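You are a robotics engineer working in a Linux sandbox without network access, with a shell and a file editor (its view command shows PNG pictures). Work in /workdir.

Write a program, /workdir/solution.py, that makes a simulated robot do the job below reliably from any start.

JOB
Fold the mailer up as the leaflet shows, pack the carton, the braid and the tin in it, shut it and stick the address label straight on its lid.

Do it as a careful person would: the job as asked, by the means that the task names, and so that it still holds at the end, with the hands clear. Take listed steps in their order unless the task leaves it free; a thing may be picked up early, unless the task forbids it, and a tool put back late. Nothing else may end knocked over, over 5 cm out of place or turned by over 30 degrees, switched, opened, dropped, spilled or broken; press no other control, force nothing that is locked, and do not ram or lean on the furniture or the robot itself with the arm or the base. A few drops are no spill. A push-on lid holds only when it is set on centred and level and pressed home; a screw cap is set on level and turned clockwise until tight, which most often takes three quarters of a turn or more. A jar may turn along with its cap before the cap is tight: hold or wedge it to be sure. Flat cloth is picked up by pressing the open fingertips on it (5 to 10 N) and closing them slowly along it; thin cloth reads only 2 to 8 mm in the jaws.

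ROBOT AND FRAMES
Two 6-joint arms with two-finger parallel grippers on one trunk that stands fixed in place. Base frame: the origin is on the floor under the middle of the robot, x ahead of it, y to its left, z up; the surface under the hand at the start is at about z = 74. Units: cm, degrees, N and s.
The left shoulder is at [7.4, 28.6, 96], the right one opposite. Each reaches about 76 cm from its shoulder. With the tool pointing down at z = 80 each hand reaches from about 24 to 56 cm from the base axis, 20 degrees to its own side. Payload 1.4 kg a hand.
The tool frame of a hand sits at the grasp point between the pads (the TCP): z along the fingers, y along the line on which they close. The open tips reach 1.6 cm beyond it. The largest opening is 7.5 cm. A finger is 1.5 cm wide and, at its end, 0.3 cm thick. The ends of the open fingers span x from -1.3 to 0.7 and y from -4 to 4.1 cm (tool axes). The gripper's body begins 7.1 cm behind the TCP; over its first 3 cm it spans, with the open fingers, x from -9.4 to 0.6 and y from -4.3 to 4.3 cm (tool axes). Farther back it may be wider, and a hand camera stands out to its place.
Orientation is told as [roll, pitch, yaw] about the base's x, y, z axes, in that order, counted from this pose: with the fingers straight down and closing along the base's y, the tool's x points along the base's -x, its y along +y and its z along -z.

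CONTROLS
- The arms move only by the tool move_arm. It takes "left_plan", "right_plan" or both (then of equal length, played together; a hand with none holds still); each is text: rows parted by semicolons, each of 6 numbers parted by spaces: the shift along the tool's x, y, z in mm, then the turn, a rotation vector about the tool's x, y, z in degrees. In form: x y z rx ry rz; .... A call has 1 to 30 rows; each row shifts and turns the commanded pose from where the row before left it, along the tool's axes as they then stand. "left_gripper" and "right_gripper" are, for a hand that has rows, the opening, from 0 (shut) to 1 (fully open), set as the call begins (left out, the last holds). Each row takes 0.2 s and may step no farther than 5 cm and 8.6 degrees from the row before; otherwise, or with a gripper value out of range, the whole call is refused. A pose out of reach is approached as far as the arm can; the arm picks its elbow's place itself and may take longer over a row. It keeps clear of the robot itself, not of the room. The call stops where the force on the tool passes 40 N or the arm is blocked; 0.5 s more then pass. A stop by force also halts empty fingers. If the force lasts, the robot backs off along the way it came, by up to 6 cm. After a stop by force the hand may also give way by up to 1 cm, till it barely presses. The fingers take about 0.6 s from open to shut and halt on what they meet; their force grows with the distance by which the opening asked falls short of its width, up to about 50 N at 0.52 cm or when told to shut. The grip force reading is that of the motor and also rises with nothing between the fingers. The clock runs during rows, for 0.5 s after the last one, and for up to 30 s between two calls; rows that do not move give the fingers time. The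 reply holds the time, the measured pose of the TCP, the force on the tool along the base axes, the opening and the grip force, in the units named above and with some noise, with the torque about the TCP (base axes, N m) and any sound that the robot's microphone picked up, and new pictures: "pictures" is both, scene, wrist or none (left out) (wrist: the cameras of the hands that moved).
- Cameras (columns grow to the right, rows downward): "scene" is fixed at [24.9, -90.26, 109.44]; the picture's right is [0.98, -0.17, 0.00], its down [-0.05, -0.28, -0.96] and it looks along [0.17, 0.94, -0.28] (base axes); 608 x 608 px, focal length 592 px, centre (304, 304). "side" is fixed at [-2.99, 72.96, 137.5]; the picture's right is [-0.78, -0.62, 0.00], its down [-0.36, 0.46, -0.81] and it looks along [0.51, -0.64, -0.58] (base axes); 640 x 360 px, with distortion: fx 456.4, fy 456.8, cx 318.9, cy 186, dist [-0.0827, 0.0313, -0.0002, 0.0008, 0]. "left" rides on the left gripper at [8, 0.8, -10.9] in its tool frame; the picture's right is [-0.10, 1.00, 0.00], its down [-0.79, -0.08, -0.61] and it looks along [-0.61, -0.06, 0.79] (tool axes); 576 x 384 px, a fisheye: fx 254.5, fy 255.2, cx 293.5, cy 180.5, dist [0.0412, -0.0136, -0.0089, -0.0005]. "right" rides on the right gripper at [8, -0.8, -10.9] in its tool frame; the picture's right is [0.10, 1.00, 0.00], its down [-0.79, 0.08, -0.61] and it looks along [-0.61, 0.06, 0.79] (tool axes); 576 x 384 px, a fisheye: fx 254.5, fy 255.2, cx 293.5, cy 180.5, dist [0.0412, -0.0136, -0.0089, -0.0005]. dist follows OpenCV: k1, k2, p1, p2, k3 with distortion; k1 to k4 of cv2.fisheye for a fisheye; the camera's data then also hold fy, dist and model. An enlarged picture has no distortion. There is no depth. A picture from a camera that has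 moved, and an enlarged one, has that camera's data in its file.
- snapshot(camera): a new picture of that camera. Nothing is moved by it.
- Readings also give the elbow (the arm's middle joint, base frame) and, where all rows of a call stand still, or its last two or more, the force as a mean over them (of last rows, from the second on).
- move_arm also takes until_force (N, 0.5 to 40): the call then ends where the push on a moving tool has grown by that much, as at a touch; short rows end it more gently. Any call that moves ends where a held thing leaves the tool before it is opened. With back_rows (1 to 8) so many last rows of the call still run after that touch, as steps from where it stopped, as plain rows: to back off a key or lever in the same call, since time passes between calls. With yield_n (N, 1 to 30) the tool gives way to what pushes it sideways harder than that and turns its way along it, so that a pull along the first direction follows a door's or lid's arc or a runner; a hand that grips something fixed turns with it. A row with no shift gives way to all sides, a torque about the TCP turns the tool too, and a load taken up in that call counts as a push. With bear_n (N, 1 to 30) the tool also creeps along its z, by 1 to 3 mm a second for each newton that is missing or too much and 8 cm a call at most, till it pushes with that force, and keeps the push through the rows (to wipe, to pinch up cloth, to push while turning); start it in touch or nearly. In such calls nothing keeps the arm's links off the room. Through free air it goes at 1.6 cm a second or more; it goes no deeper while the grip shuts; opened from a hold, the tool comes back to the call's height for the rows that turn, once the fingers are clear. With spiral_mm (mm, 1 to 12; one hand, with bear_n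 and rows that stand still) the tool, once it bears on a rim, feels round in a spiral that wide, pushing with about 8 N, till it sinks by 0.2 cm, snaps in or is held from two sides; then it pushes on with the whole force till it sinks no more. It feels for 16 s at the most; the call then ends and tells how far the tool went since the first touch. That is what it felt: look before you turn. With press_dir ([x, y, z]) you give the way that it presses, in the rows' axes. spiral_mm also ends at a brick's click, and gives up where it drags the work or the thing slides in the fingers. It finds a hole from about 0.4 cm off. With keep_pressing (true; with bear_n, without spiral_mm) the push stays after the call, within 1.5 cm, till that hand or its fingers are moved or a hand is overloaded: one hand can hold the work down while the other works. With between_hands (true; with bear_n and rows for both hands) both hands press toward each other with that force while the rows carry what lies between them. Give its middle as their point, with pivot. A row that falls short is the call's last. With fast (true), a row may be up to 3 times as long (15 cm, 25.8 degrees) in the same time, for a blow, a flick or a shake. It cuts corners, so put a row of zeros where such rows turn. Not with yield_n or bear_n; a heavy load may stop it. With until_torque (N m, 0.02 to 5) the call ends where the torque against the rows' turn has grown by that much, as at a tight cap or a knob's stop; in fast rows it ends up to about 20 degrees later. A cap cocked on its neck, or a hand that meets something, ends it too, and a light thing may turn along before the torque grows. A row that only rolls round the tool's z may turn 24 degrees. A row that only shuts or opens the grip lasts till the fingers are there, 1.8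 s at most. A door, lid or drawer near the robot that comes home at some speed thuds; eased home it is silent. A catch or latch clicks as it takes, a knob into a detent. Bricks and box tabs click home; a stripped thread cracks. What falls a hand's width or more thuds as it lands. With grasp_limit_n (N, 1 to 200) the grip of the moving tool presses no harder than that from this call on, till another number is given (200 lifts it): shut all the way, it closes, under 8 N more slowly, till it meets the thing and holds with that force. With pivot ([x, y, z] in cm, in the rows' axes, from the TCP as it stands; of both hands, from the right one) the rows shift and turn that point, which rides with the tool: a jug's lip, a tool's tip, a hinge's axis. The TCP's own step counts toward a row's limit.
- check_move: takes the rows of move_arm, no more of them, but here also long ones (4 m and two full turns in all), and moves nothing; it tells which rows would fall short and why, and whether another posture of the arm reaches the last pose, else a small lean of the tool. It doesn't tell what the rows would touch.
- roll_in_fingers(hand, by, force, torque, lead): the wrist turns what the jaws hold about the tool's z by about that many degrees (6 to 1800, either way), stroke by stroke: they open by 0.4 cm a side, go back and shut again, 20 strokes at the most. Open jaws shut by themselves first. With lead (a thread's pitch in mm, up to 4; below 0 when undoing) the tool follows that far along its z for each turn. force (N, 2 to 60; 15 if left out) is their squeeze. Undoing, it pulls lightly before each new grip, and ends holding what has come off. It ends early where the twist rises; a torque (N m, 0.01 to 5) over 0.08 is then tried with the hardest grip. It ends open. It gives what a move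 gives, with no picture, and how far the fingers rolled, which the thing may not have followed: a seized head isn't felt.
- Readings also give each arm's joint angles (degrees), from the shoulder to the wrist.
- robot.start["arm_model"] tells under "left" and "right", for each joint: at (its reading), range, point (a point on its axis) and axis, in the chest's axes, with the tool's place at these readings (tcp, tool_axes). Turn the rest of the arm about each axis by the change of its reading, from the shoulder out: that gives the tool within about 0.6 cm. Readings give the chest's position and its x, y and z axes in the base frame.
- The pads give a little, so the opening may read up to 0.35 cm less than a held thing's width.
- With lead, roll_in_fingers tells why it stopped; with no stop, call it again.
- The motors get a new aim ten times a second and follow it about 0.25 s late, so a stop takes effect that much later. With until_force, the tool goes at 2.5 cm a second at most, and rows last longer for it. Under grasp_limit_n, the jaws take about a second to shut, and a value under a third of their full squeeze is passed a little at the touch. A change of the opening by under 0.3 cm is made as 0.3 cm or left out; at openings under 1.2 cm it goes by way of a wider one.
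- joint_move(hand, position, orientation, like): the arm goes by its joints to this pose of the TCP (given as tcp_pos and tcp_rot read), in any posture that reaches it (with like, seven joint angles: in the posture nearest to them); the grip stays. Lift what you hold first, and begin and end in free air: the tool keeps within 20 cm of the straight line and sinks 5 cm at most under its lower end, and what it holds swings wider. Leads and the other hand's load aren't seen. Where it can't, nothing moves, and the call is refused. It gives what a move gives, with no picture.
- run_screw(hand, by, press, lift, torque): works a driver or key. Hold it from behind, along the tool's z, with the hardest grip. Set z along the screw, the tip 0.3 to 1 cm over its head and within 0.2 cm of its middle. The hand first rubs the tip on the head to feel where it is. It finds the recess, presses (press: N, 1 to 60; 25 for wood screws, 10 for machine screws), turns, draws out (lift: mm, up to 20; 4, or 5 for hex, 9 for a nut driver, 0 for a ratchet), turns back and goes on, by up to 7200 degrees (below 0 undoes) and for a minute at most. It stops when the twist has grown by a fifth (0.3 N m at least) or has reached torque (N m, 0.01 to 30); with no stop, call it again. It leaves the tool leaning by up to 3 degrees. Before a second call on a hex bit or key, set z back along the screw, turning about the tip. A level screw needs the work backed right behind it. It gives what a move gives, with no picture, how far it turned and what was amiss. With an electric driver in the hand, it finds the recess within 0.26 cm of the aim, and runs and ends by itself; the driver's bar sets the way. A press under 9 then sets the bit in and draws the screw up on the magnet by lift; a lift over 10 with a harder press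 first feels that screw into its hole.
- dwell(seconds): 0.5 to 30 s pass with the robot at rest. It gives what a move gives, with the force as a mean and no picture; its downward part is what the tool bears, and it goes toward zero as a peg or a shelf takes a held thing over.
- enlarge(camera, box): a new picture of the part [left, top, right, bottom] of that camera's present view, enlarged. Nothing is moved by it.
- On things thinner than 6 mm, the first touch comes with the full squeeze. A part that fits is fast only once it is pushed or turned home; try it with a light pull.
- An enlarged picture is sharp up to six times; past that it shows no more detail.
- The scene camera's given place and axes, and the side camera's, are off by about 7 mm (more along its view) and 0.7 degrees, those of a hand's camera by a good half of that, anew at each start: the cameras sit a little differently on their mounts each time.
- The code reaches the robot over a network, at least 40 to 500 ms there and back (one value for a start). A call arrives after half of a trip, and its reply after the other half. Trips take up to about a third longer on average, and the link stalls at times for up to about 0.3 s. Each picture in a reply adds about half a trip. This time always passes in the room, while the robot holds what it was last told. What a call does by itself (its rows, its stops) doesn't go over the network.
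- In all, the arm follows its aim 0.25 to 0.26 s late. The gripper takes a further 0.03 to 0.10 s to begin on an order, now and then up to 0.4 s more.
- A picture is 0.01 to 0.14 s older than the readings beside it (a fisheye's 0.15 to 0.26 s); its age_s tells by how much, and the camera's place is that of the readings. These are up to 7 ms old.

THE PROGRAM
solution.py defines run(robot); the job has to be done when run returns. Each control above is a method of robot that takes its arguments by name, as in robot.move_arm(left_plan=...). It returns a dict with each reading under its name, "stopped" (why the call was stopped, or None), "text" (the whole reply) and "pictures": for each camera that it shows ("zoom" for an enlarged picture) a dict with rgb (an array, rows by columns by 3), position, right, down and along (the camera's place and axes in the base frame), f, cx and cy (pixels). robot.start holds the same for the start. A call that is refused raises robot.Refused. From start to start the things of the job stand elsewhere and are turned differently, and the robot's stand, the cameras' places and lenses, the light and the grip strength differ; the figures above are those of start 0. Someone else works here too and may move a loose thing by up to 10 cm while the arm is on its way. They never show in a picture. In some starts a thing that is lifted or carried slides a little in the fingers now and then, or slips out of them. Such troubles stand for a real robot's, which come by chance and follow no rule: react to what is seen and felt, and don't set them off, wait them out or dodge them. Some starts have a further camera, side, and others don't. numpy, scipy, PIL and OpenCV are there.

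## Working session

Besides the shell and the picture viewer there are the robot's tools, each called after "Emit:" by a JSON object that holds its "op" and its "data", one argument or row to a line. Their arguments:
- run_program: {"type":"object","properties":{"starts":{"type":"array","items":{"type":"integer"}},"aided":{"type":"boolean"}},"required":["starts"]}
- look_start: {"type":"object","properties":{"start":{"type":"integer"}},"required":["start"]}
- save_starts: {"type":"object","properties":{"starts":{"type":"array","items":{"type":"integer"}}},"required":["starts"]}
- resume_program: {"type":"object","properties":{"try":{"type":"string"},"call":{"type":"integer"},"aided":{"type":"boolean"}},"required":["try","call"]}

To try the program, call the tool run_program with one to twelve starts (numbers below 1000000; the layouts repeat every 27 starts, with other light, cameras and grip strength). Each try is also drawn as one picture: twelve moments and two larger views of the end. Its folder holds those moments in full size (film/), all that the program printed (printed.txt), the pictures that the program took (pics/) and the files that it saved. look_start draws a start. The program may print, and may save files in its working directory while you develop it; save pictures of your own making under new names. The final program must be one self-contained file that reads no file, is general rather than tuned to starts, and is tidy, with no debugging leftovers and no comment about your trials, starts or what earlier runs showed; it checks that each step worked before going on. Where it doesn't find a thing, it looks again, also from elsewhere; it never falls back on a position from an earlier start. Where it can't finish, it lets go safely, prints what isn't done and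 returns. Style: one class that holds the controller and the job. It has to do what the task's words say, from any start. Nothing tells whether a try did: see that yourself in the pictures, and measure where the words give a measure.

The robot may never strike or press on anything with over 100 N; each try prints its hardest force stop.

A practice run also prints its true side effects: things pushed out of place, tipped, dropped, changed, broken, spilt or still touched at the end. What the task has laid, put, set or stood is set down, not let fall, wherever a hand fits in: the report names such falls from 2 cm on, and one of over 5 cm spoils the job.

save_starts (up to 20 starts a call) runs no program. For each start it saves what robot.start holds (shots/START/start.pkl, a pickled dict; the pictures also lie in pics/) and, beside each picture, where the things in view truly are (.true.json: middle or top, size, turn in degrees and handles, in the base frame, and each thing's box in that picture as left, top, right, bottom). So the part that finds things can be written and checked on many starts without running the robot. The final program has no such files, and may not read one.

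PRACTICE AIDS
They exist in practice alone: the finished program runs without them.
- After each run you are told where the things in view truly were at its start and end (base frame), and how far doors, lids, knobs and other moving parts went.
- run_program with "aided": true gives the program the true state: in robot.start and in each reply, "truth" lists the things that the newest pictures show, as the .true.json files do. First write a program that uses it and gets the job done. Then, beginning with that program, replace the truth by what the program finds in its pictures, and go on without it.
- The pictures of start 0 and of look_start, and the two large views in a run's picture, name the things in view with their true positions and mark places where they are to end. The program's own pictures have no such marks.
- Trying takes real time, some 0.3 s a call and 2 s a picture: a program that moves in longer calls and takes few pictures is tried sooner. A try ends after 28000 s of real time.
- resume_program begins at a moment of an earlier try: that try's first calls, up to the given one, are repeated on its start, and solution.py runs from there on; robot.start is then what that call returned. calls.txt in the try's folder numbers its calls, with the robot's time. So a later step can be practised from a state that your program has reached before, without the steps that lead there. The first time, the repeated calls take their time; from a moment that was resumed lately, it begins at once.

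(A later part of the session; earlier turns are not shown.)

```bash
cd /workdir; cat fing.py; echo ------; cat core1.py; echo -----; cat head7.py
```

```text
from dv import *
exec(open('core1.py').read())
from scipy.optimize import least_squares
from scipy import ndimage as ndi
np.set_printoptions(precision=3,suppress=True,linewidth=160)
st,recs=pickle.load(open('runs/006_start7/recs.pkl','rb'))
M=np.array([rpy(*r[h+'_tcp_rot']).T@(r['pictures'][h]['position']-r[h+'_tcp_pos']) for h,m,r in recs if h=='right']); print('mount in run',M.mean(0),M.std(0))
def outline(m):
    """points and tangents"""
    chains=[[(m[0],3.75,1.55),(m[1],3.75,1.5)],[(m[2],3.75,1.0),(m[3],3.75,-2.2)],[(.7,m[4],1.2),(.7,m[5],-.9)],[(.7,m[6],-1.8),(.7,m[7],-4.5)],[(.7,3.85,m[8]),(.7,3.95,m[8])]]
    P=[];O=[]
    for ch,n,o in zip(chains,(3,10,7,7,3),((0,-1,0),(0,-1,0),(0,1,0),(0,1,0),(0,0,1))):
        for g in (1,-1):
            p=np.linspace(ch[0],ch[1],n)*[1,g,1]; t=unit(np.subtract(ch[1],ch[0]))*[1,g,1]; P+=list(p); O+=[np.r_[t,np.array(o)*[1,g,1]]]*n
    return np.array(P),np.array(O)
D=[]
for s in range(27):
    st=pickle.load(open(f'shots/{s}/start.pkl','rb'))
    for h in HANDS:
        c=dict(st['pictures'][h]); p=np.array(st[h+'_tcp_pos']); R=rpy(*st[h+'_tcp_rot'])
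        c['position']=R.T@(c['position']-p)
        for k in ('right','down','along'): c[k]=R.T@c[k]
        c['lum']=cv2.GaussianBlur(c['rgb'].astype(np.float32).mean(-1),(0,0),.6); c['h']=h; D.append(c)
for h in HANDS:
    print(h,np.mean([c['position'] for c in D if c['h']==h],0),np.std([c['position'] for c in D if c['h']==h],0),np.mean([[c['right'],c['down'],c['along']] for c in D if c['h']==h],0).round(4).tolist())
def moved(c,x):
    d=dict(c); R=rv2m(np.radians(x[3:6])); d['position']=c['position']+x[:3]
    for k in ('right','down','along'): d[k]=R@c[k]
    return d
def meas(c,P,O,L):
    p=project(c,P); t=project(c,P+.05*O[:,:3])-p; t/=np.linalg.norm(t,axis=1)[:,None]; n=np.c_[t[:,1],-t[:,0]]; n*=np.sign((n*(project(c,P+.05*O[:,3:])-p)).sum(1))[:,None]
    s=np.arange(-L-3,L+3.01,.5); X=(p[:,None]+s[None,:,None]*n[:,None]).astype(np.float32); v=cv2.remap(c['lum'],X[...,0],X[...,1],cv2.INTER_LINEAR)
    g=ndi.correlate1d(v,np.r_[-np.ones(3),0,np.ones(3)]/3,axis=1); g[:,:6]=0; g[:,-6:]=0; j=np.clip(g.argmax(1),7,len(s)-8); r=np.arange(len(p))
    a,b,cc=g[r,j-1],g[r,j],g[r,j+1]; off=np.clip(.5*(a-cc)/(a-2*b+cc-1e-9),-1,1)
    return p+(s[j]+.5*off)[:,None]*n,n,(b>20)&(v[r,j+6]>1.8*v[r,j-6])
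m=np.array([.45,-.5,-1.05,-3.95,4.05,4.35,4.65,5.7,1.55]); X=np.zeros((len(D),6)); SD=np.array([.3,.3,.3,.35,.35,.35])
for L in (14,10,5,3,3,2.5):
    P,O=outline(m); Ms=[meas(moved(c,x),P,O,L) for c,x in zip(D,X)]; sg=max(.3,L/8)
    def res(i,x,P): q,n,ok=Ms[i]; return np.r_[((project(moved(D[i],x),P)-q)*n).sum(1)*ok/sg,x/SD]
    for it in range(3):
        H=np.eye(9)/.5**2*.01; b=np.zeros(9); keep=[]
        for i in range(len(D)):
            r=res(i,X[i],P); A=np.array([(res(i,X[i]+1e-4*e,P)-r)/1e-4 for e in np.eye(6)]).T; Bm=np.array([(res(i,X[i],outline(m+1e-4*e)[0])-r)/1e-4 for e in np.eye(9)]).T
            w=np.r_[1/(1+r[:-6]**2),np.ones(6)]; Hi=np.linalg.inv((A.T*w)@A); K=(Bm.T*w)@A@Hi
            H+=(Bm.T*w)@Bm-K@(A.T*w)@Bm; b+=(Bm.T*w)@r-K@(A.T*w)@r; keep.append((Hi,A,Bm,w,r))
        dm=-np.linalg.solve(H,b)*(L<11); m=m+dm; P,O=outline(m)
        for i,(Hi,A,Bm,w,r) in enumerate(keep): X[i]-=Hi@(A.T*w)@(r+Bm@dm)
    print(L,m,X.mean(0),X.std(0),np.median(np.concatenate([np.abs(res(i,X[i],P)[:-6][Ms[i][2]]*sg) for i in range(len(D))])),np.mean([k[2].mean() for k in Ms]))
print(X[14],X[15]); print(np.sqrt(np.diag(keep[14][0])))
------
import json, pickle, time, numpy as np, cv2
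from scipy.spatial.transform import Rotation as Rot
R0=np.diag([-1.,1,-1])
def rpy(r,p,y): return Rot.from_euler('xyz',[r,p,y],degrees=True).as_matrix()@R0
def rv2m(v): return cv2.Rodrigues(np.asarray(v,float))[0]
def m2rv(R): return Rot.from_matrix(R).as_rotvec()
def turn(ax,deg): return rv2m(np.array(ax,float)/np.linalg.norm(ax)*np.radians(deg))
def unit(v): v=np.array(v,float); return v/np.linalg.norm(v)
def tool(z,x):
    z=unit(z); x=np.array(x,float); x=unit(x-z*(x@z)); return np.c_[x,np.cross(z,x),z]
JO=[0,1,3,4,5,6]
class Arm:
    def __init__(s,m,chest):
        s.at=np.array(m['at'])[JO]; s.lim=np.array(m['range'])[JO]
        s.pt=np.array(m['point'])[JO]+chest; s.ax=np.array(m['axis'])[JO]; s.ax/=np.linalg.norm(s.ax,axis=1)[:,None]
        s.p=np.array(m['tcp'])+chest; s.R=Rot.from_matrix(np.array(m['tool_axes']).T).as_matrix()
        s.cal=np.zeros(16)
    def fk(s,q,full=False):
        R=np.eye(3); t=np.zeros(3); A=[];P=[]
        for i in range(6):
            A.append(R@s.ax[i]); P.append(R@s.pt[i]+t)
            Q=rv2m(s.ax[i]*np.radians(q[i]-s.at[i])); t=t+R@(s.pt[i]-Q@s.pt[i]); R=R@Q
        return (R@s.p+t,R@s.R)+((np.array(A),np.array(P)) if full else ())
    def tau(s,q):
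        p,R,A,Pt=s.fk(q,True)
        ms=[(1.2,(Pt[1]+Pt[2])/2,1),(1.0,(Pt[2]+Pt[3])/2,2),(0.4,Pt[4],3),(0.4,Pt[5],4),(0.7,p-R[:,2]*12,5)]
        return np.array([sum(A[i]@np.cross(c-Pt[i],[0,0,-9.8*m/100]) for m,c,k in ms if k>=i) for i in range(6)])
    def dq(s,q): return s.cal[:6]+np.r_[0,s.cal[12:16],0]*s.tau(q)
    def true(s,q): return s.fk(q+s.dq(q))
    def ik(s,p,R,q0=None,it=40,margin=0):
        q=np.array(s.at if q0 is None else q0,float)
        for k in range(it):
            pp,RR,A,P=s.fk(q,True)
            e=np.r_[p-pp,20*m2rv(R@RR.T)]
            if np.linalg.norm(e)<0.005: break
            J=np.r_[np.cross(A,pp-P).T,20*A.T]
            d=np.degrees(np.linalg.solve(J.T@J+0.5*np.eye(6),J.T@e)); d*=min(1,20/np.abs(d).max())
            q=np.clip(q+d,s.lim[:,0]+margin,s.lim[:,1]-margin)
        return q,np.linalg.norm(e)
HANDS=('left','right')
KP=np.array([200,250,200,18,14,12.])
class C:
    def __init__(s,robot,start=None):
        s.robot=robot; s.r=robot.start; start=start or robot.start; s.t0=time.time()
        s.f=open('log.txt','w'); s.shots=[]; s.qc={}; s.stiff=[]; s.calls=0
        s.arm={h:Arm(start['arm_model'][h],np.array(start['chest position'])) for h in HANDS}
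        s.cmd={h:s.read(h) for h in HANDS}; s.aim={h:s.at(h)+(np.zeros(6),) for h in HANDS}
        s.o=np.zeros(3); s.B=np.eye(3)
    def frame(s,x,y,yaw): s.o=np.array([x,y,74.]); s.B=turn([0,0,1],yaw)
    def W(s,p,R,w=np.zeros(6)): return s.o+s.B@np.array(p,float),s.B@R,np.r_[s.B@w[:3],s.B@w[3:]]
    def read(s,h): return np.array(s.r[h+'_tcp_pos']),rpy(*s.r[h+'_tcp_rot'])
    def q(s,h): return np.array(s.r[h+'_joint angles'])[JO]
    def at(s,h):
        a=s.arm[h]; q,_=a.ik(*s.read(h),s.q(h)); return a.true(q)
    def log(s,*a): print(*a,file=s.f,flush=True)
    def move(s,ways,grip=None,step=3.0,hold=0,**kw):
        """ways: hand -> list of true poses; equal counts"""
        n=max(len(w) for w in ways.values()); P={h:[] for h in ways}
        for i in range(n):
            seg={h:(s.aim[h] if i==0 else w[min(i-1,len(w)-1)],w[min(i,len(w)-1)]) for h,w in ways.items()}
            k=int(max(max(1,np.ceil(np.linalg.norm(b[2][:3]-a[2][:3])/3),np.ceil(np.linalg.norm(b[0]-a[0])/step-1e-6),np.ceil(np.degrees(np.linalg.norm(m2rv(a[1].T@b[1])))/min(7.5,step*4))) for a,b in seg.values()))
            for h,(a,b) in seg.items():
                rv=m2rv(a[1].T@b[1]); P[h]+=[(a[0]+(b[0]-a[0])*j/k,a[1]@rv2m(rv*j/k),a[2]+(b[2]-a[2])*j/k) for j in range(1,k+1)]
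        rows={}; cm={}
        for h in ways:
            P[h]+=[P[h][-1]]*hold
            a=s.arm[h]; q=s.q(h); pc,Rc=s.cmd[h]; rows[h]=[]; cm[h]=[]
            for p,R,w in P[h]:
                q,e=a.ik(p,R,q)
                if e>0.3: raise RuntimeError(f'unreachable {h} {p} {q} {e}')
                qc=q-a.dq(q-a.dq(q))
                if w.any():
                    _,_,A,Pt=a.fk(q,True); tq=(np.cross(A,p-Pt)@w[:3]+A@w[3:])/100; qc=qc+np.degrees(tq/KP)+np.r_[0,a.cal[12:16],0]*tq
                pr,Rr=a.fk(qc); s.qc[h]=qc
                rows[h].append(' '.join('%.3f'%x for x in [*(Rc.T@(pr-pc)*10),*np.degrees(m2rv(Rc.T@Rr))])); pc,Rc=pr,Rr; cm[h].append((pc,Rc))
        N=len(P[h])
        for i in range(0,N,30):
            args={h+'_plan':';'.join(rows[h][i:i+30]) for h in ways}
            if grip and i==0: args.update({h+'_gripper':g for h,g in grip.items()})
            s.r=s.robot.move_arm(**args,**kw); s.calls+=1
            for h in ways:
                j=min(N,i+30)-1; s.cmd[h]=cm[h][j]; s.aim[h]=P[h][j]
            if s.r['stopped'] or 'short' in s.r['text']: break
        for h in ways:
            p,R=s.at(h); pa,Ra,_=s.aim[h]
            a=s.arm[h]; qm,_=a.ik(*s.read(h),s.q(h)); pp,_,A,Pt=a.fk(qm,True)
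            s.stiff.append((s.qc[h]-qm,np.cross(A,pp-Pt)@s.r.get(h+'_mean force',s.r[h+'_force'])/100+A@s.r[h+'_torque']))
            s.log(s.calls,h[0],'t',s.r['t'],'aim',np.round(s.B.T@(pa-s.o),2),'err',np.round(s.B.T@(p-pa),2),'rot',np.round(np.degrees(s.B.T@m2rv(R@Ra.T)),1),'F',np.round(s.B.T@s.r[h+'_force'],0),'g',s.r[h+'_finger_gap'],(s.r['stopped'] or '')[:60],*[l[:90] if l.startswith('heard') else l[:4]+l[50:130] for l in s.extra() if not l.startswith('stops so')])
            if s.r['stopped'] or 'short' in s.r['text']: s.cmd[h]=s.read(h); s.aim[h]=s.at(h)+(np.zeros(6),)
        if (s.r['stopped'] or 'short' in s.r['text']) and not any(k.startswith('until') for k in kw): raise RuntimeError('stopped')
    def extra(s): return [l for l in s.r['text'].split('\n') if not l.startswith(('t:','left_','right_','chest','left joints allow','right joints allow','pictures'))]
    def go(s,h,*poses,grip=None,**kw): s.move({h:[s.W(*p) for p in poses]},None if grip is None else {h:grip},**kw)
    def shot(s,cam,box=None):
        r=s.robot.enlarge(camera=cam,box=box) if box else s.robot.snapshot(camera=cam); s.calls+=1
        s.shots.append((cam,r['pictures']['zoom' if box else cam],{h:s.at(h) for h in HANDS},r.get('truth')))
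        if r.get('truth'):
            T={t['name']:t for t in r['truth']}
            s.log('   T',' '.join(''.join(w[0] for w in k[7:].replace('wing','Wing').split())+'=%.1f'%t['now'] for k,t in sorted(T.items()) if abs(t.get('now',0))>.15),[T['mailer'][k] for k in ('centre','yaw','tilt')] if 'mailer' in T else '')
        return r
    def zoom(s,cam,p,half,start):
        c=start['pictures'][cam]; q=np.array([c['right'],c['down'],c['along']])@(np.array(p)-c['position'])
        x,y=q[:2]/q[2]*c['f']+[c['cx'],c['cy']]; w=half*c['f']/q[2]; H,Wd=c['rgb'].shape[:2]
        wx=w*Wd/H; x=np.clip(x,wx,Wd-wx); y=np.clip(y,w,H-w)
        return s.shot(cam,[int(x-wx),int(y-w),int(x+wx),int(y+w)])
    def end(s):
        pickle.dump(s.shots,open('shots.pkl','wb')); pickle.dump(s.stiff,open('stiff.pkl','wb')); s.log('real',time.time()-s.t0)
-----
def setup(robot):
    start=pickle.load(open('/workdir/shots/7/start.pkl','rb'))
    c=C(robot,start); x=pickle.load(open('/workdir/cal7.pkl','rb'))
    c.arm['left'].cal=x[:16]; c.arm['right'].cal=x[16:32]; c.aim={h:c.at(h)+(np.zeros(6),) for h in HANDS}
    c.frame(33.7,1.6,-82+x[32]); c.start=start
    return c
def P(pt,R,tp=(0,0,1.6),F=(0,0,0)):
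    r=R@np.array(tp,float); return np.array(pt,float)-r,R,np.r_[F,np.cross(r,F)]
def low(R,gap=7.5):
    """outer tip corner of the lower finger"""
    return np.array([0,-np.sign(R[2,1])*(gap/2+.2),1.6])
import glob
SG={'left':-1,'right':1}
def rad(a): return np.radians(a)
def side(h,tilt,pitch=0):
    """closing along u, tip leading inward, pitched forward"""
    return turn([0,1,0],SG[h]*tilt)@turn([1,0,0],pitch)@tool([0,0,-1],[0,-1,0])
def both(c,f,grip=None,hands=HANDS,**kw): c.move({h:[c.W(*p) for p in f(h,SG[h])] for h in hands},None if grip is None else {h:grip for h in hands},**kw)
def look(c,cam='scene',sync=True):
    r=c.shot(cam); T={t['name']:t for t in r['truth']}
    if sync and 'mailer' in T: c.frame(*T['mailer']['centre'][:2],T['mailer']['yaw'])
    return T
def zoom(c,cam,pt=(0,0,5),half=20):
    r=c.zoom(cam,c.o+c.B@np.array(pt,float),half,c.start); return {t['name']:t for t in r['truth']}
def stages(robot,fs):
    c=setup(robot); k0=0
    if robot.start['t']>0.5:
        best=min(((abs(d['t']-robot.start['t']),-i,d) for i,f in enumerate(sorted(glob.glob('/workdir/runs/*/ck*.pkl'))) for d in [pickle.load(open(f,'rb'))] if np.allclose(d['pos'],robot.start['left_tcp_pos']+robot.start['right_tcp_pos'],atol=.3)),key=lambda x:x[:2])[2]
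        c.cmd,c.aim,c.o,c.B,c.calls,k0=[best[k] for k in ('cmd','aim','o','B','calls','k')]
    for k,f in enumerate(fs):
        if k<k0: continue
        c.log('==',f.__name__,'from call',c.calls)
        try: f(c)
        except RuntimeError as e: c.log('ERR',e); zoom(c,'scene'); break
        c.r=c.robot.dwell(seconds=.5); c.calls+=1
        pickle.dump(dict(t=c.r['t'],pos=c.r['left_tcp_pos']+c.r['right_tcp_pos'],cmd=c.cmd,aim=c.aim,o=c.o,B=c.B,calls=c.calls,k=k+1),open('ck%d.pkl'%k,'wb'))
    c.log('== end at call',c.calls); c.end()
```

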